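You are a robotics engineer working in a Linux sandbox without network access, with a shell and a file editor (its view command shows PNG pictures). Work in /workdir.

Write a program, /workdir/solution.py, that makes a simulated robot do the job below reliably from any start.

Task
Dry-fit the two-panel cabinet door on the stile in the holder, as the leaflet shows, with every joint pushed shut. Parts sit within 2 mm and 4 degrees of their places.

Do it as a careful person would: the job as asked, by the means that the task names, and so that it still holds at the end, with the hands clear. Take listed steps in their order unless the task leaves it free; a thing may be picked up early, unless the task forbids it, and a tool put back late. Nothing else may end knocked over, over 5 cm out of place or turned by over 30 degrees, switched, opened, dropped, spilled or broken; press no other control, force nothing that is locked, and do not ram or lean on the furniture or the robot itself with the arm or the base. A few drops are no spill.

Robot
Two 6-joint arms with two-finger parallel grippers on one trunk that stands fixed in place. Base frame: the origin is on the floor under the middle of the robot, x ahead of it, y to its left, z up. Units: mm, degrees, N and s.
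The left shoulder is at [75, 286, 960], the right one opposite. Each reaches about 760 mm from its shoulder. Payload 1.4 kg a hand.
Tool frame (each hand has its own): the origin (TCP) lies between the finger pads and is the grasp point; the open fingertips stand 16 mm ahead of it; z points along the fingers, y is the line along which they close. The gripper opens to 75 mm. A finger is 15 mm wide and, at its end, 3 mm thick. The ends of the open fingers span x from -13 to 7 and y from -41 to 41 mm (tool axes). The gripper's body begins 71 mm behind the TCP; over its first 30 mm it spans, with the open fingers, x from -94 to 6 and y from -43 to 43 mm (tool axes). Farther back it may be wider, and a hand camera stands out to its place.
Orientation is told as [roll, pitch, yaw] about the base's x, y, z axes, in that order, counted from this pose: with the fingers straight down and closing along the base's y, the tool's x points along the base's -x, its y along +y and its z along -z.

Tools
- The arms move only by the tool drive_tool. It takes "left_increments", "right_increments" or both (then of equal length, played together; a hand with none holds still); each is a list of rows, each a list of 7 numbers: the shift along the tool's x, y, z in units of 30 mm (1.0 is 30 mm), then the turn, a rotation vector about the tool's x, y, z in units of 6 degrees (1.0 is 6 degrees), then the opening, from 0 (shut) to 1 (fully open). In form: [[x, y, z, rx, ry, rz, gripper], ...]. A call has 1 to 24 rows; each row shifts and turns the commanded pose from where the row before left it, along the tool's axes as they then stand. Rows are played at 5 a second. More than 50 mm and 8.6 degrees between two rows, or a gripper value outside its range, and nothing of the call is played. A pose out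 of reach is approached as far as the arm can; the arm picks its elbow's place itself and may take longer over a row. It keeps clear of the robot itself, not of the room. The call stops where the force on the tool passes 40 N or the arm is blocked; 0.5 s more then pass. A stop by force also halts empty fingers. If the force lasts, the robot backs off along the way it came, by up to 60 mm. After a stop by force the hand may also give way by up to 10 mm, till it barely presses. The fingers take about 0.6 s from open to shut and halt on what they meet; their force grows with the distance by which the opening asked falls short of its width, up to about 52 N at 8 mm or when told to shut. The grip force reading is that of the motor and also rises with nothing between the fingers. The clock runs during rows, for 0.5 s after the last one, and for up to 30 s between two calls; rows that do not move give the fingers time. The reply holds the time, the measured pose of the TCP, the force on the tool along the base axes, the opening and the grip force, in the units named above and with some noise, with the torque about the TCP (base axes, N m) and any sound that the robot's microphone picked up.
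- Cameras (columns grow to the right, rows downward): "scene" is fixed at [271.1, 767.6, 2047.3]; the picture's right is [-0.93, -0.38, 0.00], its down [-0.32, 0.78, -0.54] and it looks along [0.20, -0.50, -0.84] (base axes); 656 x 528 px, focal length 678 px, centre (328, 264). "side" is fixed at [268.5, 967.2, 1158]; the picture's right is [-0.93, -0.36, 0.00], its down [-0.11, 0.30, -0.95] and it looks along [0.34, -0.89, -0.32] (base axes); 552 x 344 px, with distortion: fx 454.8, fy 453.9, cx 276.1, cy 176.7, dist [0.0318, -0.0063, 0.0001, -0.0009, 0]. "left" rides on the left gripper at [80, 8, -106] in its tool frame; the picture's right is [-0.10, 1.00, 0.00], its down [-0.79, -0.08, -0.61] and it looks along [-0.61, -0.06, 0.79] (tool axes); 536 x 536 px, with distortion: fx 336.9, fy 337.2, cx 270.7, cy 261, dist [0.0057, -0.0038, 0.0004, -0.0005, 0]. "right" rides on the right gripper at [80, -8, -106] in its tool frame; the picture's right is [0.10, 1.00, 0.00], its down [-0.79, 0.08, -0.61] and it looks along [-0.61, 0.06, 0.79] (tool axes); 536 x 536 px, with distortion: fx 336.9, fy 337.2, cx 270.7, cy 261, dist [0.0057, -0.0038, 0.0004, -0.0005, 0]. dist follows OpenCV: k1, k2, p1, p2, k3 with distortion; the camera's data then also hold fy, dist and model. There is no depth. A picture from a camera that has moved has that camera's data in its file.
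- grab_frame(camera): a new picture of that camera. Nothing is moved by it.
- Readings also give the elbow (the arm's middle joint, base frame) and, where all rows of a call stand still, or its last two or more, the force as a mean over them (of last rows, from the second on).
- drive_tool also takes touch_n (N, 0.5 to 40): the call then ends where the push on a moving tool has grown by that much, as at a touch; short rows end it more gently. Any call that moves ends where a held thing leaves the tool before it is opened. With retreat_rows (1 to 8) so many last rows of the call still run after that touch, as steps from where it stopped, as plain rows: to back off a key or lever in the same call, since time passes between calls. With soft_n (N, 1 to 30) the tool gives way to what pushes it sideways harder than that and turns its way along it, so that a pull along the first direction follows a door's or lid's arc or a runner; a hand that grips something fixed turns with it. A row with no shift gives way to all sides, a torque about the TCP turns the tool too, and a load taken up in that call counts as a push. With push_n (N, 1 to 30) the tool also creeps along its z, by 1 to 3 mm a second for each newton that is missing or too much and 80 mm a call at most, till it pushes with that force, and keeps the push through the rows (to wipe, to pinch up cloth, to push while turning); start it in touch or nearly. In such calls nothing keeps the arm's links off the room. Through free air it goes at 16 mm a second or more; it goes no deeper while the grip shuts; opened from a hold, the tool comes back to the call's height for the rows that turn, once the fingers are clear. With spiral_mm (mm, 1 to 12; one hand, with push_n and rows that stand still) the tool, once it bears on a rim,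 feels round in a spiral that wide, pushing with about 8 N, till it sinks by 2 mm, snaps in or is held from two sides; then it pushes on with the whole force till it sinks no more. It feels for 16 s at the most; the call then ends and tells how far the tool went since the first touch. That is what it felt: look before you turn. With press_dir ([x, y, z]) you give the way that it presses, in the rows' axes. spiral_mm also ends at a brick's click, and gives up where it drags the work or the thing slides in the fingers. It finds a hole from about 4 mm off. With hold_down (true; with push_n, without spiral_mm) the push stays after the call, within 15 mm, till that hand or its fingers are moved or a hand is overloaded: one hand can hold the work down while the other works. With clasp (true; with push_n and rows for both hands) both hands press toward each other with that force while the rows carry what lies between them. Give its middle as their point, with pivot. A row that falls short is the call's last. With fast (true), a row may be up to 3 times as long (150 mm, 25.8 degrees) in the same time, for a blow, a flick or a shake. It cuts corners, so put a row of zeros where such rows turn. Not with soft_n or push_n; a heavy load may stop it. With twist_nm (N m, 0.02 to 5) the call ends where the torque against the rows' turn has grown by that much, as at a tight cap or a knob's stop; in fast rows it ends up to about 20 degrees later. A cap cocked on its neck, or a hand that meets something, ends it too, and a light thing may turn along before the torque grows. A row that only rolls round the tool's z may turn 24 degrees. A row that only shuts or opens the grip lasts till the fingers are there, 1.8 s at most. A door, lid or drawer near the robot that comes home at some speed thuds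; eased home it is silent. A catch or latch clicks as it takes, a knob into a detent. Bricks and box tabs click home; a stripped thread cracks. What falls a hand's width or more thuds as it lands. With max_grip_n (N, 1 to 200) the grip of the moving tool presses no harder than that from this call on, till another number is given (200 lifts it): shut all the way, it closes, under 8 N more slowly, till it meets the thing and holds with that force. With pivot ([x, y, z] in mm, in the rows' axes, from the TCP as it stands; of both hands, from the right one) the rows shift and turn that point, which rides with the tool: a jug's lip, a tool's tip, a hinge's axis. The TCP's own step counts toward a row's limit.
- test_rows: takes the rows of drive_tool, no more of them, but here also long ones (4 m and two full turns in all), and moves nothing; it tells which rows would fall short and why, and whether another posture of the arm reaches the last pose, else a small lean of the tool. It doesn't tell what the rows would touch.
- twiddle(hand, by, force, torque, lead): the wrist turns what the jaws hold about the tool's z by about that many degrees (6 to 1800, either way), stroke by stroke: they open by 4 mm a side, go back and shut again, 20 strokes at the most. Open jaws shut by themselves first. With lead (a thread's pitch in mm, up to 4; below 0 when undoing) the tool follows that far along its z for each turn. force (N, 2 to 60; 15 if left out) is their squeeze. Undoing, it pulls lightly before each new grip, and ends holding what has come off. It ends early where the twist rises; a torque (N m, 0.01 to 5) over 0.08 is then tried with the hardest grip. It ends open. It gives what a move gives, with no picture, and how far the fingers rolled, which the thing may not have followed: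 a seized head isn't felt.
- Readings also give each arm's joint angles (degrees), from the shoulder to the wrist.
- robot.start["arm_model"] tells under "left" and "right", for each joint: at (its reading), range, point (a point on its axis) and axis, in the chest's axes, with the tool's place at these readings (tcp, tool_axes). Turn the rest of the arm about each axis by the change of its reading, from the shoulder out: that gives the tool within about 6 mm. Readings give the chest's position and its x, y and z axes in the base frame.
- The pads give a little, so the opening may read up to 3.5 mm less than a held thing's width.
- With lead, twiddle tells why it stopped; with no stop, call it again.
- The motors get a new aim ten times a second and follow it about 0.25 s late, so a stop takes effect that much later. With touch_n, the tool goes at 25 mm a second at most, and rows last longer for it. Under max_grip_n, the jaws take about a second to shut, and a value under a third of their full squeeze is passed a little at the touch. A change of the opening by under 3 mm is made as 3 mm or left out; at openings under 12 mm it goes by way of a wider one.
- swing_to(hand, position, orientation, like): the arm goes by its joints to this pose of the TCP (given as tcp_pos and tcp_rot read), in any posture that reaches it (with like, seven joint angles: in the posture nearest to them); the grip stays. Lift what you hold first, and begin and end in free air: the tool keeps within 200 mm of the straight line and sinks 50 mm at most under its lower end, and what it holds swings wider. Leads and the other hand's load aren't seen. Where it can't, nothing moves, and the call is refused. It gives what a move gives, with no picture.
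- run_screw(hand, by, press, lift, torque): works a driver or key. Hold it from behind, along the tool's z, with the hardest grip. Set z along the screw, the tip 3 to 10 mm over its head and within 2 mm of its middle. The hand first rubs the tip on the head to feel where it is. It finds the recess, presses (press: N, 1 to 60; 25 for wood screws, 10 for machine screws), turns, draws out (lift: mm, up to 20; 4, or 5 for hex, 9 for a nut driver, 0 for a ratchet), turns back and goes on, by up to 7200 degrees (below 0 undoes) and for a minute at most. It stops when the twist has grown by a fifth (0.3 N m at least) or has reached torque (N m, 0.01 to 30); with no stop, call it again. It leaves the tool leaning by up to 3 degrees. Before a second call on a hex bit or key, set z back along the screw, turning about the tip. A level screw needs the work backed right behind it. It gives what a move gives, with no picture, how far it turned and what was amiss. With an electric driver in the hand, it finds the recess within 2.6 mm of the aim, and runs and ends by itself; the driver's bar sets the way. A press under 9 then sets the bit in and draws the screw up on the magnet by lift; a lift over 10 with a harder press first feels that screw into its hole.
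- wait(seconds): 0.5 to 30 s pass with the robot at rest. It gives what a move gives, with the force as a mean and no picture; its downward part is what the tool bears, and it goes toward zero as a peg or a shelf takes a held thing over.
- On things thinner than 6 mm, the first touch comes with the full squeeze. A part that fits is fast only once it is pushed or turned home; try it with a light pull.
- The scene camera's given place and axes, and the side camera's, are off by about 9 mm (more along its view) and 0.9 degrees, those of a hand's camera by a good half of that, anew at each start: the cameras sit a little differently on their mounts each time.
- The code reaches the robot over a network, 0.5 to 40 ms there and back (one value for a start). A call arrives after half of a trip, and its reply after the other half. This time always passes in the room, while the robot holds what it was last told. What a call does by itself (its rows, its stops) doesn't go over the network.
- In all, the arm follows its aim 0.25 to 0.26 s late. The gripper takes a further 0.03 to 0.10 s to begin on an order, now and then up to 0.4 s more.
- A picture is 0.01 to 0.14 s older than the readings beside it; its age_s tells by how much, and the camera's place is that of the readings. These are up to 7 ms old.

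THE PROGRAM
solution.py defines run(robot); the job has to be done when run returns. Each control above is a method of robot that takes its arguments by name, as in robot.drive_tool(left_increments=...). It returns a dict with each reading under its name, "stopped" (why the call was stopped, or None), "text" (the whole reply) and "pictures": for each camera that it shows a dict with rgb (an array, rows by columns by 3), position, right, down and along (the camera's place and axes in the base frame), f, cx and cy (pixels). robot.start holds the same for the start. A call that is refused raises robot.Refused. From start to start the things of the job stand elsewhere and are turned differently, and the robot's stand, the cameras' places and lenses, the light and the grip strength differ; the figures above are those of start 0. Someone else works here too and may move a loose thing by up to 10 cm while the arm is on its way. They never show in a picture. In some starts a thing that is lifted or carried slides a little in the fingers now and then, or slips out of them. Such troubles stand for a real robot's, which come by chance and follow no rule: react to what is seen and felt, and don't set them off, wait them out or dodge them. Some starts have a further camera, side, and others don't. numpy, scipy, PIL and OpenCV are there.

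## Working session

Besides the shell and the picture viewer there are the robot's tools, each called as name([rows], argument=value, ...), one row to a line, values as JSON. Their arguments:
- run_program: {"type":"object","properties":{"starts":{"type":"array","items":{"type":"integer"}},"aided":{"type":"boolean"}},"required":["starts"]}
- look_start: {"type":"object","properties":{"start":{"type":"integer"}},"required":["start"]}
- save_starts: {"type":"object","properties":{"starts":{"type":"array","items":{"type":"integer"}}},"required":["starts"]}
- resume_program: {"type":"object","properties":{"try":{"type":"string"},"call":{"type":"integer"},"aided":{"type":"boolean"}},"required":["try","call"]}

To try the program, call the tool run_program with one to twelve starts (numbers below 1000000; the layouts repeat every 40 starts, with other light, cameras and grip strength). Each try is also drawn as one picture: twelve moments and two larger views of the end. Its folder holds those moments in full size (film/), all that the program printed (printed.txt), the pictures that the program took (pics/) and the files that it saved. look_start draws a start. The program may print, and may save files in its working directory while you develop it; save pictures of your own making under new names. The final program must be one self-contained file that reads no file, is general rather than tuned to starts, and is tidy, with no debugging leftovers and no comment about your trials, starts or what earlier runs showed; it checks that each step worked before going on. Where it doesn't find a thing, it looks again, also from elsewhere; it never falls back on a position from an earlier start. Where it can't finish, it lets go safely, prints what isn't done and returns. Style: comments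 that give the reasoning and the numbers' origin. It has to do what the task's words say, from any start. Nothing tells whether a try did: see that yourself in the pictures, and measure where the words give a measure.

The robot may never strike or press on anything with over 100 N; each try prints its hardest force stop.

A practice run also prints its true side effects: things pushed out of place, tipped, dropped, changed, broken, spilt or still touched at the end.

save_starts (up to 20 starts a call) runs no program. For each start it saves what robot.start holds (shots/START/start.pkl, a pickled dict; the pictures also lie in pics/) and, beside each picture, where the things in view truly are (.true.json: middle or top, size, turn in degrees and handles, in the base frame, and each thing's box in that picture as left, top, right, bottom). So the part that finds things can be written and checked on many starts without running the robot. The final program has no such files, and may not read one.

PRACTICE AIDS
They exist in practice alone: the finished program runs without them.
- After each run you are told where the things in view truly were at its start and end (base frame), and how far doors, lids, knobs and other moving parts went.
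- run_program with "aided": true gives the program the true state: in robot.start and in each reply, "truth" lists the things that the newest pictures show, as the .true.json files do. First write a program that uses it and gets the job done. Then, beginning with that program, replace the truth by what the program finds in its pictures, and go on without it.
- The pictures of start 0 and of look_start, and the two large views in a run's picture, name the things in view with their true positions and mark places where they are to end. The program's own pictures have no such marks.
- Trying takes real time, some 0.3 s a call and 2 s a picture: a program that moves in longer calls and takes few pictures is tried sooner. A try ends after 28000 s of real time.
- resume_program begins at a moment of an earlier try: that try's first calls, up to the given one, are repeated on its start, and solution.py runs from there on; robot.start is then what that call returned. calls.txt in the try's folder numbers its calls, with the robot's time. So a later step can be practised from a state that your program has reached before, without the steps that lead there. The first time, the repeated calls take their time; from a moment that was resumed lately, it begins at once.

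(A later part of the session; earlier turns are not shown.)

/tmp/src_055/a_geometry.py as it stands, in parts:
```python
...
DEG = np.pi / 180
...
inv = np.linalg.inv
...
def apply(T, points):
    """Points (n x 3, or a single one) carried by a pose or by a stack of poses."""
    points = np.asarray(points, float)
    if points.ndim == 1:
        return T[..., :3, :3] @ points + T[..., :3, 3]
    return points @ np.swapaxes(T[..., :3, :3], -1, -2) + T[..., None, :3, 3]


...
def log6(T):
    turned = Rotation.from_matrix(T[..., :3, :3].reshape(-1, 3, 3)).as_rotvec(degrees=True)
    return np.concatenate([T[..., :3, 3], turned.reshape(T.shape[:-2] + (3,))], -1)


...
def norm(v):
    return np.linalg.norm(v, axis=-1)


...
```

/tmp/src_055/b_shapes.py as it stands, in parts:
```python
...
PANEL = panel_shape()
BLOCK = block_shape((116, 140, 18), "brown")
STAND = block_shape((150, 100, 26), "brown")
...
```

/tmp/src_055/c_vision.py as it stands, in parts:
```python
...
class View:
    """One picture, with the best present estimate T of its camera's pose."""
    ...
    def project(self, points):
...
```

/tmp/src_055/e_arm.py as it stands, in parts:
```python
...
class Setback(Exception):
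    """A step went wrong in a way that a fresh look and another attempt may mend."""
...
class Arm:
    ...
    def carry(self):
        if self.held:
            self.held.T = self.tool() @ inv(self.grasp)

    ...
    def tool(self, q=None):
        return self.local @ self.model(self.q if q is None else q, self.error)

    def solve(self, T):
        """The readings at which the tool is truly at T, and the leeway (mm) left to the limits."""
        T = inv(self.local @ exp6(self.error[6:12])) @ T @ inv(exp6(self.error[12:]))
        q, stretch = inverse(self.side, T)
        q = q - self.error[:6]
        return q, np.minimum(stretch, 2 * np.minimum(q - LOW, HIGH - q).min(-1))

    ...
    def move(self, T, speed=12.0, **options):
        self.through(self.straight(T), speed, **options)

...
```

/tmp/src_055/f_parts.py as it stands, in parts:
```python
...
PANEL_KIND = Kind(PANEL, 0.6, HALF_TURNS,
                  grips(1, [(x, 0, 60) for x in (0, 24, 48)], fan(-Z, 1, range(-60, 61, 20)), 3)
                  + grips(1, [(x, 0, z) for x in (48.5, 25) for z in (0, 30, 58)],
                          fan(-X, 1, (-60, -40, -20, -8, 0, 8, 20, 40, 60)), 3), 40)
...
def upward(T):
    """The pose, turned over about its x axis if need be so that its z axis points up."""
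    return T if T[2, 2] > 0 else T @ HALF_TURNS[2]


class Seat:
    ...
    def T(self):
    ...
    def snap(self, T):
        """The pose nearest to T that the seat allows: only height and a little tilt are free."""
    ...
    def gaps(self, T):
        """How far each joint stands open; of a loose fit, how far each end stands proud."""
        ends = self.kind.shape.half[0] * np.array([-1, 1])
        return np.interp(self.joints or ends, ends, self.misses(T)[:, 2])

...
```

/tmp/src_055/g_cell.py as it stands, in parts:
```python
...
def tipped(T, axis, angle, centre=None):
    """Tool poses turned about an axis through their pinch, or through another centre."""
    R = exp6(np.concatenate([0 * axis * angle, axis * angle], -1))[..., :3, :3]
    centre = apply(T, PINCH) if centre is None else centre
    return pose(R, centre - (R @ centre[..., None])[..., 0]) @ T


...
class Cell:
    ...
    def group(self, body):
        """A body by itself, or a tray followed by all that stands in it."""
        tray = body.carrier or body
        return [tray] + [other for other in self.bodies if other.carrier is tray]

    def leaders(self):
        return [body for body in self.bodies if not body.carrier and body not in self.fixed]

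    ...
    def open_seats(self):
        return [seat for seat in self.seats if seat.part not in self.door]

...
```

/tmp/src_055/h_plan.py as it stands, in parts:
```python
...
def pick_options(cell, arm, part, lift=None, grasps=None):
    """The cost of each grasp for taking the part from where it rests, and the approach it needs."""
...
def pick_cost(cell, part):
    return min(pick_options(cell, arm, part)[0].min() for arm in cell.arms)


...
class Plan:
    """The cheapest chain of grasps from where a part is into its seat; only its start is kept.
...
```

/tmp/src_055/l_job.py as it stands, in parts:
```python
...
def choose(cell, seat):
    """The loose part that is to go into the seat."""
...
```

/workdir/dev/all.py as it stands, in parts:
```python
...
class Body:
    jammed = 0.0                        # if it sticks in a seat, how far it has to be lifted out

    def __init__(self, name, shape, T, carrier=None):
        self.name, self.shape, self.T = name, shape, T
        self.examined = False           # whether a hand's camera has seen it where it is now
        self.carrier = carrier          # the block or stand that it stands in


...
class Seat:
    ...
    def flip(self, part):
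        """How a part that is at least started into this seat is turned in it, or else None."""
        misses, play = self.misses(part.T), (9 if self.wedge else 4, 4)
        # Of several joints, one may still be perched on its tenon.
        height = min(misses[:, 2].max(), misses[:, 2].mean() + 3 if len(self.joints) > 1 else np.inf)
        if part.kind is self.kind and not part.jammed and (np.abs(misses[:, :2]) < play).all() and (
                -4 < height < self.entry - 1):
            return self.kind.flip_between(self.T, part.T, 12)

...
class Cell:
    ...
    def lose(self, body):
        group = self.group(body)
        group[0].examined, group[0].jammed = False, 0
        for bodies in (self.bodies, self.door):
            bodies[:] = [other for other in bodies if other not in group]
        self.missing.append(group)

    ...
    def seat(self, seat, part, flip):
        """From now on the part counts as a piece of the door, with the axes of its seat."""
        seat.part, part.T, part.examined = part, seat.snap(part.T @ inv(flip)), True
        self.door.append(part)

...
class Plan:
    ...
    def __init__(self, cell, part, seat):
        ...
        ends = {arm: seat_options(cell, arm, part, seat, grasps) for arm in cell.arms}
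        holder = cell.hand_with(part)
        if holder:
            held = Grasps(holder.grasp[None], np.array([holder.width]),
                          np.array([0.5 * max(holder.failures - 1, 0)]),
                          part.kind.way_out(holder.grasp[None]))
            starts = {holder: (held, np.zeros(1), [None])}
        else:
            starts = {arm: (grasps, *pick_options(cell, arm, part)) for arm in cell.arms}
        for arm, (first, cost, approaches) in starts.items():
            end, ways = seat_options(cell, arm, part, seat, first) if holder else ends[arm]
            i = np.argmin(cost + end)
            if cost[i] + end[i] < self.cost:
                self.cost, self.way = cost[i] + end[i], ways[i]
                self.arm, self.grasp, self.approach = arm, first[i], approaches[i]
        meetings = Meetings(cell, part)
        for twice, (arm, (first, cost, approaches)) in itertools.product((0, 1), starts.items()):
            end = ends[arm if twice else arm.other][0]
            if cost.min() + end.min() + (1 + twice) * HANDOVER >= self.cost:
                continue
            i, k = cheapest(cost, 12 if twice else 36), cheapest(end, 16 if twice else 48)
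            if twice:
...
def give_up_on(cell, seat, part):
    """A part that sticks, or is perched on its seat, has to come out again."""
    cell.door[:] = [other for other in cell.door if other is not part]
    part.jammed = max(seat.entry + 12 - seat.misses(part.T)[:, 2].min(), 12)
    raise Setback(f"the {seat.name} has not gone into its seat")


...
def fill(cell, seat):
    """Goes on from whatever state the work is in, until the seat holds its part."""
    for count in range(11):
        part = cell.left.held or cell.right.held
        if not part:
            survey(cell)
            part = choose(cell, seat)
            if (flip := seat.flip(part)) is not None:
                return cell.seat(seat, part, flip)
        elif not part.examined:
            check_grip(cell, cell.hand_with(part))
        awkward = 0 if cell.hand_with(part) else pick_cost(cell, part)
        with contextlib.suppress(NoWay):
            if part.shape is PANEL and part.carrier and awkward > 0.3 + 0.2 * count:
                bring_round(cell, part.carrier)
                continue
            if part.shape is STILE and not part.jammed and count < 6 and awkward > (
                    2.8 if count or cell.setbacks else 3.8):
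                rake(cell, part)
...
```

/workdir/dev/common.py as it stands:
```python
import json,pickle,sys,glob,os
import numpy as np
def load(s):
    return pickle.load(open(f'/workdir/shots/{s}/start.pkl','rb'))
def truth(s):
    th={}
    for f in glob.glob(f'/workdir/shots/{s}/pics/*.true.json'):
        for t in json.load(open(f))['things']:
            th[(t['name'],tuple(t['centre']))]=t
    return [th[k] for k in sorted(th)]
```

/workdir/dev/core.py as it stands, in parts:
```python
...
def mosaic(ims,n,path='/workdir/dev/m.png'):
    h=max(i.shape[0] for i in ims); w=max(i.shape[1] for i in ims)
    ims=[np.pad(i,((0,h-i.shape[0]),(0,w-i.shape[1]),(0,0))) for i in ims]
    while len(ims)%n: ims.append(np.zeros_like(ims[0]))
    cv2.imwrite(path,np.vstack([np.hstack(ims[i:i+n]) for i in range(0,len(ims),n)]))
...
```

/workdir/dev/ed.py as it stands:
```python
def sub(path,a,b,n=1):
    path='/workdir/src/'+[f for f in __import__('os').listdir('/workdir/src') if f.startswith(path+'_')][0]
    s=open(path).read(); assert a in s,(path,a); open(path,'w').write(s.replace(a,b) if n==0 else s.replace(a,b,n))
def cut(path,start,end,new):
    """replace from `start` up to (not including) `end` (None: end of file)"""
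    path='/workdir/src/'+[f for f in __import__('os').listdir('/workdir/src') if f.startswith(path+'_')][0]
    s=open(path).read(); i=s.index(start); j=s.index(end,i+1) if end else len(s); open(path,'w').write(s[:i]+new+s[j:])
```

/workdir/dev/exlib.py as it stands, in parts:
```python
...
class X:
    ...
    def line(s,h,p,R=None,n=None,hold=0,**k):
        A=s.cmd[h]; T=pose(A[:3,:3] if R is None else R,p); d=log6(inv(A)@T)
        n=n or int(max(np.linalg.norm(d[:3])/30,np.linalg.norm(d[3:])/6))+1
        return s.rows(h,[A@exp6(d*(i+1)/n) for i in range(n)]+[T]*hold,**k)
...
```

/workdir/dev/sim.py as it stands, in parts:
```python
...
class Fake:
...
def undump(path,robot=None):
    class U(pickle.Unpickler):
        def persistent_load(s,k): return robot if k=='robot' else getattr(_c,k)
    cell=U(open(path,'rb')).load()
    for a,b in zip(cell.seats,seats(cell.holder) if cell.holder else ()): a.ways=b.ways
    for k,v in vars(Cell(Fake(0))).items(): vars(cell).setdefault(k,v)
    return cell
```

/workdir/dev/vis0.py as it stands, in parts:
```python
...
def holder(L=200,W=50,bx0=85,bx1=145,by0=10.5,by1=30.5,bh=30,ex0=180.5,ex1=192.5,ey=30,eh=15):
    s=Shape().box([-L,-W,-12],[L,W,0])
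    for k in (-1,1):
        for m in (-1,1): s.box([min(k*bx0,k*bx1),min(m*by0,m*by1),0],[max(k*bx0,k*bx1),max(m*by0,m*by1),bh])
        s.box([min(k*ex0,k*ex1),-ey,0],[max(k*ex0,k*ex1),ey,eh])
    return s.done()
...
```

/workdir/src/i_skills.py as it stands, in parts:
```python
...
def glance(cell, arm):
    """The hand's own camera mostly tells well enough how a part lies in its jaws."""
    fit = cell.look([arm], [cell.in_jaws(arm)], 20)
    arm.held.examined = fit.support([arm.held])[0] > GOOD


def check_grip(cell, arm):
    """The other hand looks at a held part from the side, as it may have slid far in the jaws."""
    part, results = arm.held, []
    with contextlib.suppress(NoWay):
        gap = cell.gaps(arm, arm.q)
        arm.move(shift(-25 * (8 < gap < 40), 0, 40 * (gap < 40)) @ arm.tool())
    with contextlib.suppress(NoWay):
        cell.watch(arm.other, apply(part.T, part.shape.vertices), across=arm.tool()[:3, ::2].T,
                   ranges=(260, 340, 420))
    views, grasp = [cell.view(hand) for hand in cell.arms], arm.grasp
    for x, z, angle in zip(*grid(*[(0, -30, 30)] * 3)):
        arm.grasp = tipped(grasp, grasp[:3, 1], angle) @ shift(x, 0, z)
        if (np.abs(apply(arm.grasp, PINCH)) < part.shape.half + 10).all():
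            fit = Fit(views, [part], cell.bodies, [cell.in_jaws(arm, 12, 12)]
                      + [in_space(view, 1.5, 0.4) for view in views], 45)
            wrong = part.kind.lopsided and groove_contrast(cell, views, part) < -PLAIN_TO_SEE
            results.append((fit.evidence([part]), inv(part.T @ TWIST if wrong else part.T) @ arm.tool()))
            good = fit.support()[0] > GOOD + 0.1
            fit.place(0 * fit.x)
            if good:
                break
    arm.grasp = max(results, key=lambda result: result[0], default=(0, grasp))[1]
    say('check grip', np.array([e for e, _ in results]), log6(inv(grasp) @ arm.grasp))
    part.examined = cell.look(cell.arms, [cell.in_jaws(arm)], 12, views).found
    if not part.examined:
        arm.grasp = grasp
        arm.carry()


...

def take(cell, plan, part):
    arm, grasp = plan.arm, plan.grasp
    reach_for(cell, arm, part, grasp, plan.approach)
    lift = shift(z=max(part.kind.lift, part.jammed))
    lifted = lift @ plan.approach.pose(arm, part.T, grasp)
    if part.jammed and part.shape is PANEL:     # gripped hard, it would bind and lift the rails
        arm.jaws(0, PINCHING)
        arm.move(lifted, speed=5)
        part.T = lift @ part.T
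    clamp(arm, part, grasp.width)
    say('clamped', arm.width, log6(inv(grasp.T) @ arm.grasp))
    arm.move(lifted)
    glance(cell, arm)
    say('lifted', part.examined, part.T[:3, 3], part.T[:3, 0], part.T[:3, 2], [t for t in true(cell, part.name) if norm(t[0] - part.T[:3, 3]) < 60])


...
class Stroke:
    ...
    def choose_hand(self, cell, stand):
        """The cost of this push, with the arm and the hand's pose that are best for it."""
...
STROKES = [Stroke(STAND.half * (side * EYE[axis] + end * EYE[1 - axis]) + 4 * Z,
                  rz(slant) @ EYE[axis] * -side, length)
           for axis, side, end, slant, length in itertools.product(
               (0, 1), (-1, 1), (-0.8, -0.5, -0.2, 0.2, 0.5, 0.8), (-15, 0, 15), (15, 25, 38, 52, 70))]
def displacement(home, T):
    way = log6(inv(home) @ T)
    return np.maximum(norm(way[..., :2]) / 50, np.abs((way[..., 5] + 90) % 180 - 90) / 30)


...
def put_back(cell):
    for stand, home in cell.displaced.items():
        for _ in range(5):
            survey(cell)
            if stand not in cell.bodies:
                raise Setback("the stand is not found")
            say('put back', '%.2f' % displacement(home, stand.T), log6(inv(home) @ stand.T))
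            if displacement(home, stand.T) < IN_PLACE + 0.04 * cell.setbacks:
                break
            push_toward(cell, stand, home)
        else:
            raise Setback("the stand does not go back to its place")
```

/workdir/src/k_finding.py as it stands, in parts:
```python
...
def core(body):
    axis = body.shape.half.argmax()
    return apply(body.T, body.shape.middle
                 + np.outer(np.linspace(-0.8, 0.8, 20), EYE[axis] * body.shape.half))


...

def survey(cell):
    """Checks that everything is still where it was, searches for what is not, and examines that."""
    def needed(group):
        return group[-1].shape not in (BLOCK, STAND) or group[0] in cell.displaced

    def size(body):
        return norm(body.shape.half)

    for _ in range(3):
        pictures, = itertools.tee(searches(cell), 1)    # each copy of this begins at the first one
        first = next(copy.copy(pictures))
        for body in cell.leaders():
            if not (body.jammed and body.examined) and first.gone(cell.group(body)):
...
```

```bash
cd /workdir; PYTHONPATH=dev python3 - <<'E'
from ed import *
sub('b','''    jammed = 0.0                        # if it sticks in a seat, how far it has to be lifted out
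''','''    jammed = 0.0                        # if it sticks in a seat, how far it has to be lifted out
    rejected = False                    # whether that is to be tried next
''')
sub('f','''        misses, play = self.misses(part.T), (9 if self.wedge else 4, 4)
''','''        # A panel is seen face on, which tells little of its lean; beside its grooves it is 13 mm off.
        play, floor = ((6, 8), -12) if self.kind is PANEL_KIND else ((9 if self.wedge else 4, 4), -4)
        misses = self.misses(part.T)
''')
sub('f','''not part.jammed and (np.abs(misses[:, :2]) < play).all() and (
                -4 < height < self.entry - 1):''','''not part.rejected and (np.abs(misses[:, :2]) < play).all() and (
                floor < height < self.entry - 1):''')
sub('g','''        group[0].examined, group[0].jammed = False, 0
''','''        group[0].examined, group[0].rejected, group[0].jammed = False, False, 0
''')
sub('g','''        seat.part, part.T, part.examined = part, seat.snap(part.T @ inv(flip)), True
''','''        seat.part, part.T, part.examined, part.jammed = part, seat.snap(part.T @ inv(flip)), True, 0
''')
sub('j','''    part.jammed = max(seat.entry + 12 - seat.misses(part.T)[:, 2].min(), 12)
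''','''    part.jammed, part.rejected = max(seat.entry + 12 - seat.misses(part.T)[:, 2].min(), 12), True
''')
sub('l','''                return cell.seat(seat, part, flip)
''','''                return cell.seat(seat, part, flip)
            part.rejected = False       # if it does not come out, it is judged anew
''')
sub('i','''def take(cell, plan, part):
    arm, grasp = plan.arm, plan.grasp
''','''def lean_inward(arm, stand):
    """The hand's pose at which the panel that it grips leans 4 degrees toward its stand's middle.

    Leaning the other way, it would wedge in its slot under the stand's lopsided weight and lift that.
    """
    panel = upward(arm.held.T)
    inward = stand.T[:3, 1] * np.sign(stand.T[:3, 1] @ (stand.T - panel)[:3, 3])
    angle = max(4 - panel[:3, 2] @ inward / DEG, 0)
    return tipped(arm.tool(), np.cross(Z, inward), angle, apply(panel, (0, 0, 10 - PANEL.half[2])))


def take(cell, plan, part):
    arm, grasp, tray = plan.arm, plan.grasp, part.carrier
''')
sub('i','''    arm.move(lifted)
    glance(cell, arm)
''','''    if tray and part.shape is PANEL:
        leaning = lean_inward(arm, tray)
        say('lean in', log6(inv(arm.tool()) @ leaning), arm.solve(np.array([leaning, lift @ leaning]))[1])
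        if arm.solve(np.array([leaning, lift @ leaning]))[1].min() > -2:
            arm.move(leaning, speed=5)
            lifted = lift @ leaning
    arm.move(lifted)
    glance(cell, arm)
''')
sub('h','''            starts = {arm: (grasps, *pick_options(cell, arm, part)) for arm in cell.arms}
''','''            starts = {arm: (grasps, *pick_options(cell, arm, part)) for arm in cell.arms}
            for arm in cell.arms:       # a hand shuns the poses in which things have gone wrong
                for q in arm.mishaps:
                    off = log6(inv(arm.tool(q)) @ part.T @ grasps.T) / (25, 25, 90, 15, 15, 15)
                    starts[arm][1][:] += 0.4 * np.exp(-norm(off) ** 2)
''')
sub('k','''def survey(cell):
    """Checks that everything is still where it was, searches for what is not, and examines that."""
    def needed(group):
        return group[-1].shape not in (BLOCK, STAND) or group[0] in cell.displaced
''','''def survey(cell, tray=None):
    """Checks that everything is still where it was, searches for what is not, and examines that.

    An empty tray may stay missing, unless it is the one asked for.
    """
    def needed(group):
        return group[-1].shape not in (BLOCK, STAND) or group[0] is tray
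''')
sub('i','''            survey(cell)
            if stand not in cell.bodies:
                raise Setback("the stand is not found")
''','''            survey(cell, stand)
''')
E
cat > dev/t70.py <<'E'
from sim import *
import core
np.set_printoptions(precision=2,suppress=True,linewidth=200)
core.say=print; core.true=lambda *a:[]; core.log_lag=lambda *a:0
def play(self,aims,**k):
    self.aim=np.array(aims)[-1]; self.q=self.aim; self.carry()
    self.width=max(self.opening,5)
Arm.play=play; Arm.aim_for=lambda s,q,t=0:q; Arm.lead=lambda s,q,f,p=0:0*q
Cell.locate=lambda *a,**k:[]
Arm.anchor=lambda s:0
core.glance=lambda *a:0
import glob
for run in sorted(glob.glob('../runs/05[34]_*')):
    fs=sorted(glob.glob(run+'/state*.pkl'))
    for f in fs:
        cell=undump(f,Fake(0))
        if not cell.holder or not cell.open_seats() or cell.open_seats()[0].kind is not PANEL_KIND or cell.left.held or cell.right.held: continue
        for a in cell.arms: a.q=a.aim=a.parked; a.mishaps=[a.q]
        seat=cell.open_seats()[0]
        try: part=choose(cell,seat)
        except Setback: continue
        if not part.carrier or pick_cost(cell,part)>0.5: continue
        tray=part.carrier
        plan=Plan(cell,part,seat)
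        if not np.isfinite(plan.cost): continue
        print(f[8:],len(cell.group(tray)),end=' ')
        try: take(cell,plan,part)
        except Setback as e: print('SB',e); continue
        inward=tray.T[:3,1]*np.sign(tray.T[:3,1]@(tray.T-part.T)[:3,3])
        print('    lean now %.1f'%(upward(part.T)[:3,2]@inward/DEG),'gap %.1f'%cell.gaps(plan.arm,plan.arm.q))
E
cd dev; time timeout 500 python3 t70.py 2>&1 | grep -v -E "^(clamped|lifted)" | cut -c1-200
```

```text
053_start1003/state0438.pkl 3 clamped 5 [ 0.  0. -0.  0. -0.  0.]
lean in [-0.18  4.14  0.13  3.79  0.02  4.46] [34.69 34.58]
    lean now 4.0 gap 20.3
053_start1003/state0485.pkl 2 clamped 5 [-0.  0.  0. -0.  0.  0.]
lean in [ 0.03  3.19  0.02  0.5   0.   -1.38] [24.7  24.72]
    lean now 4.0 gap 20.3
053_start1004/state0552.pkl 2 clamped 5 [ 0.  0. -0. -0. -0.  0.]
lean in [ 0.87 11.28  0.36  3.37  0.03 -9.14] [24.07 24.05]
    lean now 4.0 gap 20.5
053_start1008/state0413.pkl 3 clamped 5 [ 0.  0. -0. -0. -0.  0.]
lean in [ -0.13 -10.43   0.39  -4.19  -0.01  -1.52] [  6.99 -14.73]
    lean now -0.5 gap 20.1
053_start1009/state0460.pkl 3 clamped 5 [ 0.  0.  0.  0.  0. -0.]
lean in [ 0.5  -9.62  0.04 -0.85 -0.02  5.81] [9.16 9.18]
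    lean now 4.0 gap 20.2
053_start1009/state0527.pkl 2 clamped 5 [ 0.  0.  0. -0. -0.  0.]
lean in [-0.02 -1.36  0.02 -1.25 -0.   -1.47] [26.94 27.41]
    lean now 4.0 gap 20.0
053_start1012/state0455.pkl 3 clamped 5 [ 0.  0. -0. -0.  0. -0.]
lean in [-0.16  4.17  0.14  3.82 -0.    4.49] [32.3  32.28]
    lean now 4.0 gap 20.1
053_start1012/state0512.pkl 2 clamped 5 [-0.  0. -0.  0.  0. -0.]
lean in [ 0.03  3.    0.03  0.61  0.01 -1.67] [24.87 24.87]
    lean now 4.0 gap 20.1
053_start1013/state0516.pkl 3 clamped 5 [-0.  0. -0.  0. -0.  0.]
lean in [ -0.15 -11.59   0.49  -4.66  -0.01  -1.69] [ -8.85 -20.9 ]
    lean now -1.0 gap 20.2
053_start1013/state0665.pkl 2 clamped 5 [-0.  0. -0.  0. -0.  0.]
lean in [  0.77 -15.08   0.45  -3.36   0.     5.84] [52.12 51.57]
    lean now 4.0 gap 20.7
053_start1015/state0612.pkl 2 clamped 5 [ 0.  0. -0. -0. -0.  0.]
lean in [ 1.73 20.71  0.31  1.43  0.03 -9.66] [26.83 26.81]
    lean now 4.0 gap 17.7
053_start1018/state0601.pkl 2 clamped 5 [0. 0. 0. 0. 0. 0.]
lean in [-0.41 -6.89  0.38 -6.32 -0.04 -7.57] [45.15 45.27]
    lean now 4.0 gap 20.5
053_start1019/state0546.pkl 2 clamped 5 [-0.  0. -0. -0. -0. -0.]
lean in [ 1.33 16.16  0.26  1.45  0.04 -9.76] [37.63 37.61]
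    lean now 4.0 gap 20.1
053_start1020/state0373.pkl 3 clamped 5 [ 0.  0. -0.  0.  0.  0.]
lean in [ 0.38 -8.18  0.3  -4.29 -0.01  5.13] [ 3.56 -4.04]
    lean now -2.7 gap 20.4
053_start1020/state0444.pkl 2 clamped 5 [-0.  0.  0.  0.  0. -0.]
lean in [ 0.04  2.71  0.01  0.55 -0.   -1.51] [14.26  8.65]
    lean now 4.0 gap 20.3
053_start1022/state0964.pkl 3 ADRIFT right [ 0.  0.  0. -0. -0. -0.]
ADRIFT right [ 0.  0. -0. -0. -0. -0.]
ADRIFT right [ 0. -0.  0. -0.  0.  0.]
lean in [ 0.16 -6.84  0.1  -1.52  0.    2.65] [57.34 47.46]
    lean now 4.0 gap 20.0
053_start1022/state1092.pkl 2 clamped 5 [ 0. -0.  0. -0.  0. -0.]
lean in [ 0.28 14.19  0.71  5.7  -0.01 -2.08] [ -8.66 -22.9 ]
    lean now -2.1 gap 20.1
053_start1024/state0593.pkl 2 clamped 5 [ 0.  0. -0. -0. -0. -0.]
lean in [ 0.11  4.65  0.09  1.38  0.04 -3.77] [24.41 24.39]
    lean now 4.0 gap 20.4
054_start1000/state0624.pkl 2 clamped 5 [-0.  0. -0. -0. -0.  0.]
lean in [ 1.77 20.69  0.22  1.38 -0.01 -9.67] [46.73 46.76]
    lean now 4.0 gap 21.8
054_start1006/state0585.pkl 2 clamped 5 [ 0.  0. -0.  0.  0. -0.]
lean in [ 0.91 13.1   0.13  1.15  0.   -7.93] [20.08 20.1 ]
    lean now 4.0 gap 20.2
054_start1014/state0839.pkl 2 clamped 5 [-0.  0. -0.  0.  0. -0.]
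lean in [ 1.84 21.26  0.28  1.41  0.01 -9.95] [15.72 15.71]
    lean now 4.0 gap 19.9
054_start1016/state0480.pkl 3 clamped 5 [ 0.  0. -0. -0. -0. -0.]
lean in [-0.11  4.29  0.19  4.91  0.01  2.79] [-5.83 -9.7 ]
    lean now -1.6 gap 20.0
054_start1017/state0672.pkl 2 clamped 5 [-0.  0. -0.  0.  0.  0.]
lean in [ 1.23 15.17  0.16  1.29 -0.01 -9.22] [25.75 26.67]
    lean now 4.0 gap 19.7
054_start1023/state0542.pkl 2 clamped 5 [ 0. -0.  0.  0.  0.  0.]
lean in [  1.27 -16.34   0.53  -3.33   0.04   9.17] [100.38 114.95]
    lean now 4.0 gap 20.7
054_start1025/state0552.pkl 3 SB the right arm finds no clear way
054_start1025/state0560.pkl 3 clamped 5 [-0. -0. -0. -0.  0.  0.]
lean in [ 0.63 13.29  0.32  2.96 -0.01 -5.15] [-10.26 -20.17]
    lean now -1.9 gap 9.1
054_start1034/state0448.pkl 3 clamped 5 [-0. -0. -0. -0.  0.  0.]
lean in [ 0.45  9.27  0.07  0.76  0.01 -5.63] [13.7  13.78]
    lean now 4.0 gap 20.0
054_start1034/state0529.pkl 2 clamped 5 [ 0.  0. -0.  0. -0. -0.]
lean in [ 0.05 -3.71  0.03 -0.82  0.    1.44] [54.26 44.05]
    lean now 4.0 gap 20.1
054_start1035/state0512.pkl 2 clamped 5 [ 0. -0.  0.  0. -0.  0.]
lean in [  1.66 -22.78   1.12  -5.19   0.05   8.75] [53.13 44.34]
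    lean now 4.0 gap 19.3
054_start1038/state0598.pkl 2 clamped 5 [ 0.  0. -0. -0.  0. -0.]
lean in [ 1.82 20.86  0.01  0.04  0.   -9.99] [27.52 27.51]
    lean now 4.0 gap 19.7
real	1m28.453s
user	1m26.168s
sys	0m1.875s
```

```bash
cd /workdir; PYTHONPATH=dev python3 - <<'E'
from ed import *
cut('i','def lean_inward(arm, stand):','def take(cell','''def lean_inward(arm, stand, lift):
    """Leans a gripped panel by 4 degrees toward its stand's middle, or as far as the arm reaches.

    Leaning the other way, it would wedge in its slot under the stand's lopsided weight and lift that.
    """
    panel = upward(arm.held.T)
    inward = stand.T[:3, 1] * np.sign(stand.T[:3, 1] @ (stand.T - panel)[:3, 3])
    angles = np.linspace(max(4 - panel[:3, 2] @ inward / DEG, 0), 0, 8)[:, None]
    poses = tipped(arm.tool(), np.cross(Z, inward), angles, apply(panel, (10 - PANEL.half[2]) * Z))
    goal = poses[np.minimum(arm.solve(np.array([poses, lift @ poses]))[1].min(0), 0).argmax()]
    say('lean in', angles[0], log6(inv(arm.tool()) @ goal))
    arm.move(goal, speed=5)
    return goal


''')
cut('i','''        leaning = lean_inward(arm, tray)''','''    arm.move(lifted)
    glance''','''        with contextlib.suppress(NoWay):
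            lifted = lift @ lean_inward(arm, tray, lift)
''')
E
sed -n '/^def lean_inward/,/^def hand_over/p' src/i_skills.py
cat > dev/t71.py <<'E'
from sim import *
import core
np.set_printoptions(precision=2,suppress=True,linewidth=200)
core.say=print
for f in ('state0994','setback1022'):
    cell=undump(f'../runs/047_start156/{f}.pkl',Fake(0))
    for stand,home in cell.displaced.items():
        print(f,log6(home),log6(stand.T),log6(inv(home)@stand.T),cell.holder.T[:3,3],[(b.name,b.T[:3,3].round()) for b in cell.leaders()])
        t=time.time()
        for s in STROKES:
            if s.length not in (15,52): continue
            end=stand.T@s.path[-1]
            if abs(log6(inv(home)@end)[5])>abs(log6(inv(home)@stand.T)[5]): continue
            cost,arm,hand=s.choose_hand(cell,stand)
            if np.isfinite(cost): print(s.spot,s.way,s.length,'%.2f'%cost,arm.name,log6(inv(home)@end)[[0,1,5]],'%.2f'%displacement(home,end))
        print(time.time()-t)
E
cd dev; timeout 500 python3 t71.py
```

```text
def lean_inward(arm, stand, lift):
    """Leans a gripped panel by 4 degrees toward its stand's middle, or as far as the arm reaches.

    Leaning the other way, it would wedge in its slot under the stand's lopsided weight and lift that.
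    """
    panel = upward(arm.held.T)
    inward = stand.T[:3, 1] * np.sign(stand.T[:3, 1] @ (stand.T - panel)[:3, 3])
    angles = np.linspace(max(4 - panel[:3, 2] @ inward / DEG, 0), 0, 8)[:, None]
    poses = tipped(arm.tool(), np.cross(Z, inward), angles, apply(panel, (10 - PANEL.half[2]) * Z))
    goal = poses[np.minimum(arm.solve(np.array([poses, lift @ poses]))[1].min(0), 0).argmax()]
    say('lean in', angles[0], log6(inv(arm.tool()) @ goal))
    arm.move(goal, speed=5)
    return goal


def take(cell, plan, part):
    arm, grasp, tray = plan.arm, plan.grasp, part.carrier
    reach_for(cell, arm, part, grasp, plan.approach)
    lift = shift(z=max(part.kind.lift, part.jammed))
    lifted = lift @ plan.approach.pose(arm, part.T, grasp)
    if part.jammed and part.shape is PANEL:     # gripped hard, it would bind and lift the rails
        arm.jaws(0, PINCHING)
        arm.move(lifted, speed=5)
        part.T = lift @ part.T
    clamp(arm, part, grasp.width)
    say('clamped', arm.width, log6(inv(grasp.T) @ arm.grasp))
    if tray and part.shape is PANEL:
        with contextlib.suppress(NoWay):
            lifted = lift @ lean_inward(arm, tray, lift)
    arm.move(lifted)
    glance(cell, arm)
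    say('lifted', part.examined, part.T[:3, 3], part.T[:3, 0], part.T[:3, 2], [t for t in true(cell, part.name) if norm(t[0] - part.T[:3, 3]) < 60])


def hand_over(cell, plan, part):
state0994 [ 714.87 -299.37  752.76    0.32   -0.24  -76.99] [ 722.07 -285.55  752.4    -0.21    0.16 -128.7 ] [-11.85  10.12  -0.43  -0.56  -0.18 -51.7 ] [ 586.9  -102.07  774.5 ] [('leaflet', array([746., 191., 751.])), ('block', array([ 416., -375.,  753.])), ('stand', array([ 722., -286.,  752.]))]
[ 75. -10.   4.] [-0.97  0.26 -0.  ] 15 0.00 right [-17.85  23.6  -50.24] 1.67
[ 75. -10.   4.] [-0.97  0.26 -0.  ] 52 0.25 right [-34.12  56.13 -46.63] 1.55
[75. 10.  4.] [-0.97  0.26 -0.  ] 15 0.00 right [-17.4   21.92 -47.84] 1.59
[75. 10.  4.] [-0.97  0.26 -0.  ] 52 0.81 right [-34.39  49.19 -38.32] 1.28
[75. 10.  4.] [-1. -0. -0.] 15 0.00 right [-21.13  21.57 -50.2 ] 1.67
[75. 10.  4.] [-1. -0. -0.] 52 0.00 right [-45.29  48.73 -46.5 ] 1.55
[75. 25.  4.] [-0.97  0.26 -0.  ] 15 0.00 right [-16.72  20.22 -46.73] 1.56
[75. 25.  4.] [-0.97  0.26 -0.  ] 52 0.29 right [-32.33  43.   -34.45] 1.15
[75. 25.  4.] [-1. -0. -0.] 15 0.00 right [-20.53  20.46 -48.27] 1.61
[75. 25.  4.] [-1. -0. -0.] 52 0.01 right [-44.45  43.58 -39.79] 1.33
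[75. 25.  4.] [-0.97 -0.26 -0.  ] 15 0.00 right [-23.88  18.98 -50.98] 1.70
[75. 25.  4.] [-0.97 -0.26 -0.  ] 52 0.11 right [-54.03  40.16 -49.21] 1.64
[75. 40.  4.] [-0.97  0.26 -0.  ] 15 0.00 right [-15.97  18.55 -46.16] 1.54
[75. 40.  4.] [-0.97  0.26 -0.  ] 52 0.17 right [-29.43  37.3  -32.48] 1.08
[75. 40.  4.] [-1. -0. -0.] 15 0.00 right [-19.46  18.98 -46.95] 1.56
[75. 40.  4.] [-1. -0. -0.] 52 0.03 right [-41.13  37.87 -35.21] 1.17
[75. 40.  4.] [-0.97 -0.26 -0.  ] 15 0.00 right [-23.33  18.26 -48.95] 1.63
[75. 40.  4.] [-0.97 -0.26 -0.  ] 52 0.00 right [-53.21  35.9  -42.15] 1.40
3.698582172393799
setback1022 [ 714.87 -299.37  752.76    0.32   -0.24  -76.99] [ 744.87 -244.85  751.65   -0.26    0.07 -113.27] [-46.37  41.49  -1.39  -0.57  -0.22 -36.27] [ 586.9  -102.07  774.5 ] [('leaflet', array([747., 189., 749.])), ('block', array([ 416., -375.,  753.])), ('stand', array([ 745., -245.,  752.]))]
[ 75. -10.   4.] [-0.97  0.26 -0.  ] 15 0.27 right [-55.74  52.87 -34.81] 1.54
[75. 10.  4.] [-0.97  0.26 -0.  ] 15 0.12 right [-54.86  51.38 -32.41] 1.50
[75. 10.  4.] [-1. -0. -0.] 15 0.20 right [-58.36  50.05 -34.77] 1.54
[75. 10.  4.] [-1. -0. -0.] 52 0.90 right [-88.87  69.8  -31.07] 2.26
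[75. 25.  4.] [-0.97  0.26 -0.  ] 15 0.06 right [-53.76  49.92 -31.3 ] 1.47
[75. 25.  4.] [-1. -0. -0.] 15 0.15 right [-57.48  49.14 -32.84] 1.51
[75. 25.  4.] [-0.97 -0.26 -0.  ] 15 0.19 right [-60.32  46.82 -35.55] 1.53
[75. 40.  4.] [-0.97  0.26 -0.  ] 15 0.33 right [-52.58  48.51 -30.73] 1.43
[75. 40.  4.] [-1. -0. -0.] 15 0.25 right [-56.06  48.   -31.52] 1.48
[75. 40.  4.] [-0.97 -0.26 -0.  ] 15 1.51 right [-59.6   46.27 -33.52] 1.51
[ 60. -50.   4.] [-0.26  0.97  0.  ] 15 0.71 right [-42.82  51.92 -31.22] 1.35
2.8806354999542236
```

```bash
cd /workdir; cat > dev/t72.py <<'E'
from sim import *
import core,sys
core.say=lambda *a:0
def pic(p):
    d=json.load(open(p+'.json')); d['rgb']=cv2.imread(p+'.png')[:,:,::-1].copy(); return d
run='/workdir/runs/055_start2036/pics/'
ims=[]
for n in ('008','768','788','908','997','1217','1229','1262'):
    v=View(pic(run+n+'_scene'))
    # top view of the plane of the stand's top
    x,y=np.meshgrid(np.arange(560,900,0.85),np.arange(-90,-430,-0.85))
    uv=v.project(np.stack([x,y,0*x+766],-1).reshape(-1,3)).reshape(*x.shape,2).astype(np.float32)
    im=cv2.remap(v.rgb[:,:,::-1].copy(),uv,None,cv2.INTER_CUBIC); im=np.clip(im*1.6,0,255).astype(np.uint8)
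    for g in range(600,900,50): cv2.line(im,(int((g-560)/.85),0),(int((g-560)/.85),400),(90,90,0),1)
    for g in range(-100,-430,-50): cv2.line(im,(0,int((-90-g)/.85)),(400,int((-90-g)/.85)),(90,90,0),1)
    cv2.putText(im,n,(3,16),0,0.6,(0,255,255),2); ims.append(im)
mosaic(ims,4)
E
cd dev; python3 t72.py
```

```text
(no output)
```

View /workdir/dev/m.png

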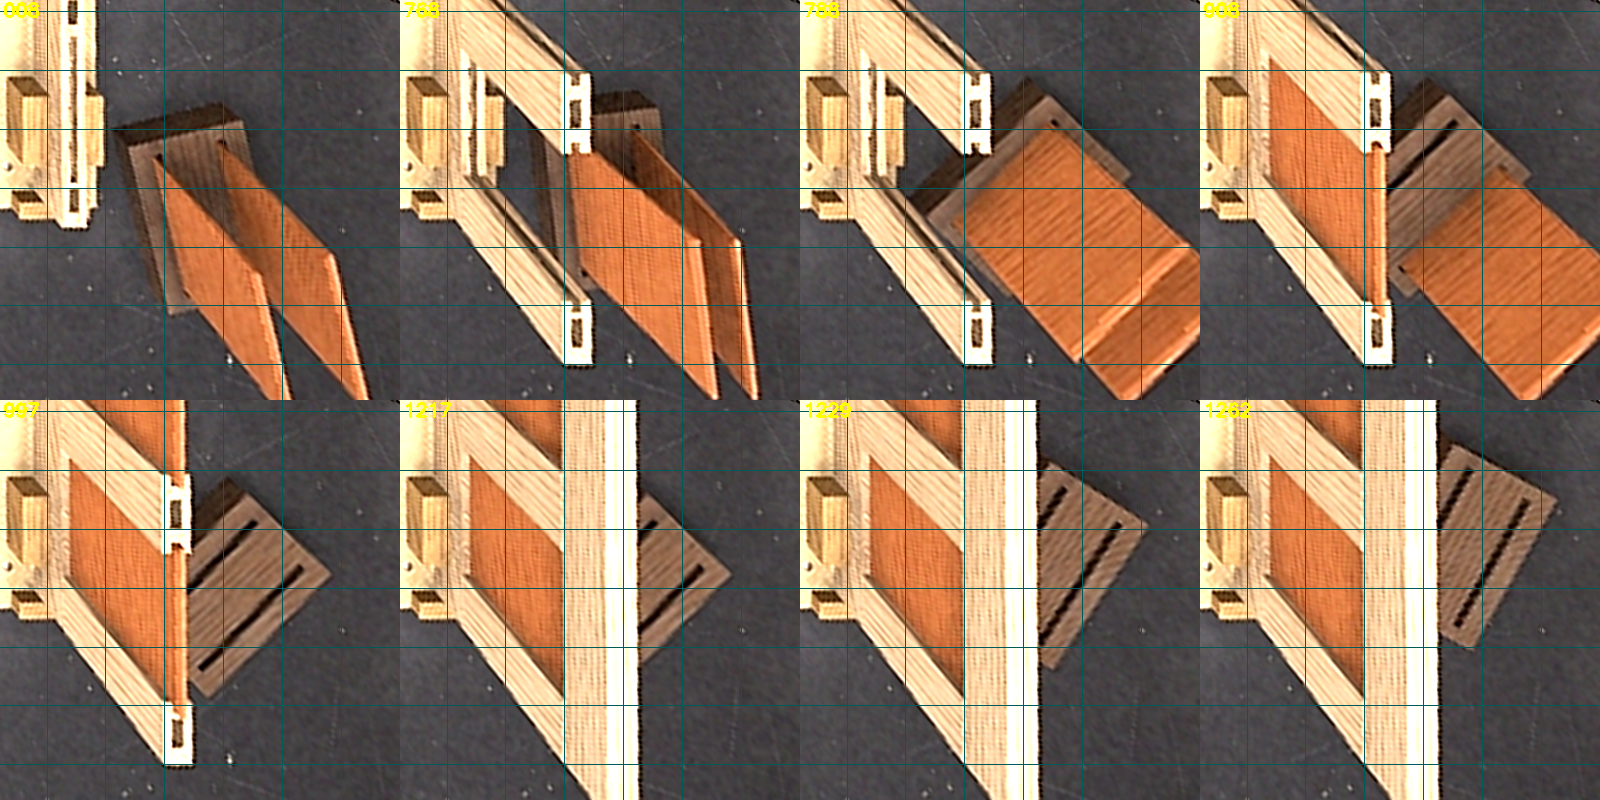

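```bash
cd /workdir/dev; sed -i "s|glob.glob('../runs/05\[34\]_\*')|glob.glob('../runs/053_start102[02]')+glob.glob('../runs/054_start103[48]')|" t70.py; timeout 300 python3 t70.py 2>&1 | grep -v -E "^(clamped|lifted|ADRIFT)" | cut -c1-200; cd ..; python3 dev/build.py && python3 -m pyflakes solution.py 2>&1 | head; awk 'length>105' solution.py | head; wc -l solution.py; python3 -c "
import importlib.util as u; s=u.spec_from_file_location('s','solution.py'); m=u.module_from_spec(s); s.loader.exec_module(m); print('ok')"; diff /tmp/final_055.py solution.py; cp solution.py /tmp/final_056.py; rm -rf /tmp/src_056; cp -r src /tmp/src_056
```

```text
053_start1020/state0373.pkl 3 clamped 5 [ 0.  0. -0.  0.  0.  0.]
lean in [6.69] [ 0.28 -7.02  0.22 -3.68 -0.01  4.4 ]
    lean now 3.0 gap 20.4
053_start1020/state0444.pkl 2 clamped 5 [-0.  0.  0.  0.  0. -0.]
lean in [1.61] [ 0.04  2.71  0.01  0.55 -0.   -1.51]
    lean now 4.0 gap 20.3
053_start1022/state0964.pkl 3 ADRIFT right [ 0.  0.  0. -0. -0. -0.]
lean in [3.05] [ 0.16 -6.84  0.1  -1.52  0.    2.65]
    lean now 4.0 gap 20.0
053_start1022/state1092.pkl 2 clamped 5 [ 0. -0.  0. -0.  0. -0.]
lean in [6.07] [ 0.01  2.03  0.01  0.81 -0.   -0.3 ]
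    lean now -1.2 gap 20.1
054_start1034/state0448.pkl 3 clamped 5 [-0. -0. -0. -0.  0.  0.]
lean in [5.68] [ 0.45  9.27  0.07  0.76  0.01 -5.63]
    lean now 4.0 gap 20.0
054_start1034/state0529.pkl 2 clamped 5 [ 0.  0. -0.  0. -0. -0.]
lean in [1.65] [ 0.05 -3.71  0.03 -0.82  0.    1.44]
    lean now 4.0 gap 20.1
054_start1038/state0598.pkl 2 clamped 5 [ 0.  0. -0. -0.  0. -0.]
lean in [9.99] [ 1.82 20.86  0.01  0.04  0.   -9.99]
    lean now 4.0 gap 19.7
undefined set()
unused set()
3385 lines; long: 0
python3.13: No module named pyflakes
3384 solution.py
ok
286a287
>     rejected = False                    # whether that is to be tried next
1144c1145,1147
<         misses, play = self.misses(part.T), (9 if self.wedge else 4, 4)
---
>         # A panel is seen face on, which tells little of its lean; beside its grooves it is 13 mm off.
>         play, floor = ((6, 8), -12) if self.kind is PANEL_KIND else ((9 if self.wedge else 4, 4), -4)
>         misses = self.misses(part.T)
1147,1148c1150,1151
<         if part.kind is self.kind and not part.jammed and (np.abs(misses[:, :2]) < play).all() and (
<                 -4 < height < self.entry - 1):
---
>         if part.kind is self.kind and not part.rejected and (np.abs(misses[:, :2]) < play).all() and (
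>                 floor < height < self.entry - 1):
1284c1287
<         group[0].examined, group[0].jammed = False, 0
---
>         group[0].examined, group[0].rejected, group[0].jammed = False, False, 0
1294c1297
<         seat.part, part.T, part.examined = part, seat.snap(part.T @ inv(flip)), True
---
>         seat.part, part.T, part.examined, part.jammed = part, seat.snap(part.T @ inv(flip)), True, 0
1815a1819,1822
>             for arm in cell.arms:       # a hand shuns the poses in which things have gone wrong
>                 for q in arm.mishaps:
>                     off = log6(inv(arm.tool(q)) @ part.T @ grasps.T) / (25, 25, 90, 15, 15, 15)
>                     starts[arm][1][:] += 0.4 * np.exp(-norm(off) ** 2)
1924a1932,1945
> def lean_inward(arm, stand, lift):
>     """Leans a gripped panel by 4 degrees toward its stand's middle, or as far as the arm reaches.
> 
>     Leaning the other way, it would wedge in its slot under the stand's lopsided weight and lift that.
>     """
>     panel = upward(arm.held.T)
>     inward = stand.T[:3, 1] * np.sign(stand.T[:3, 1] @ (stand.T - panel)[:3, 3])
>     angles = np.linspace(max(4 - panel[:3, 2] @ inward / DEG, 0), 0, 8)[:, None]
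>     poses = tipped(arm.tool(), np.cross(Z, inward), angles, apply(panel, (10 - PANEL.half[2]) * Z))
>     goal = poses[np.minimum(arm.solve(np.array([poses, lift @ poses]))[1].min(0), 0).argmax()]
>     arm.move(goal, speed=5)
>     return goal
> 
> 
1926c1947
<     arm, grasp = plan.arm, plan.grasp
---
>     arm, grasp, tray = plan.arm, plan.grasp, part.carrier
1934a1956,1958
>     if tray and part.shape is PANEL:
>         with contextlib.suppress(NoWay):
>             lifted = lift @ lean_inward(arm, tray, lift)
2204,2206c2228
<             survey(cell)
<             if stand not in cell.bodies:
<                 raise Setback("the stand is not found")
---
>             survey(cell, stand)
2525c2547
<     part.jammed = max(seat.entry + 12 - seat.misses(part.T)[:, 2].min(), 12)
---
>     part.jammed, part.rejected = max(seat.entry + 12 - seat.misses(part.T)[:, 2].min(), 12), True
3048,3049c3070,3074
< def survey(cell):
<     """Checks that everything is still where it was, searches for what is not, and examines that."""
---
> def survey(cell, tray=None):
>     """Checks that everything is still where it was, searches for what is not, and examines that.
> 
>     An empty tray may stay missing, unless it is the one asked for.
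>     """
3051c3076
<         return group[-1].shape not in (BLOCK, STAND) or group[0] in cell.displaced
---
>         return group[-1].shape not in (BLOCK, STAND) or group[0] is tray
3252a3278
>             part.rejected = False       # if it does not come out, it is judged anew
```

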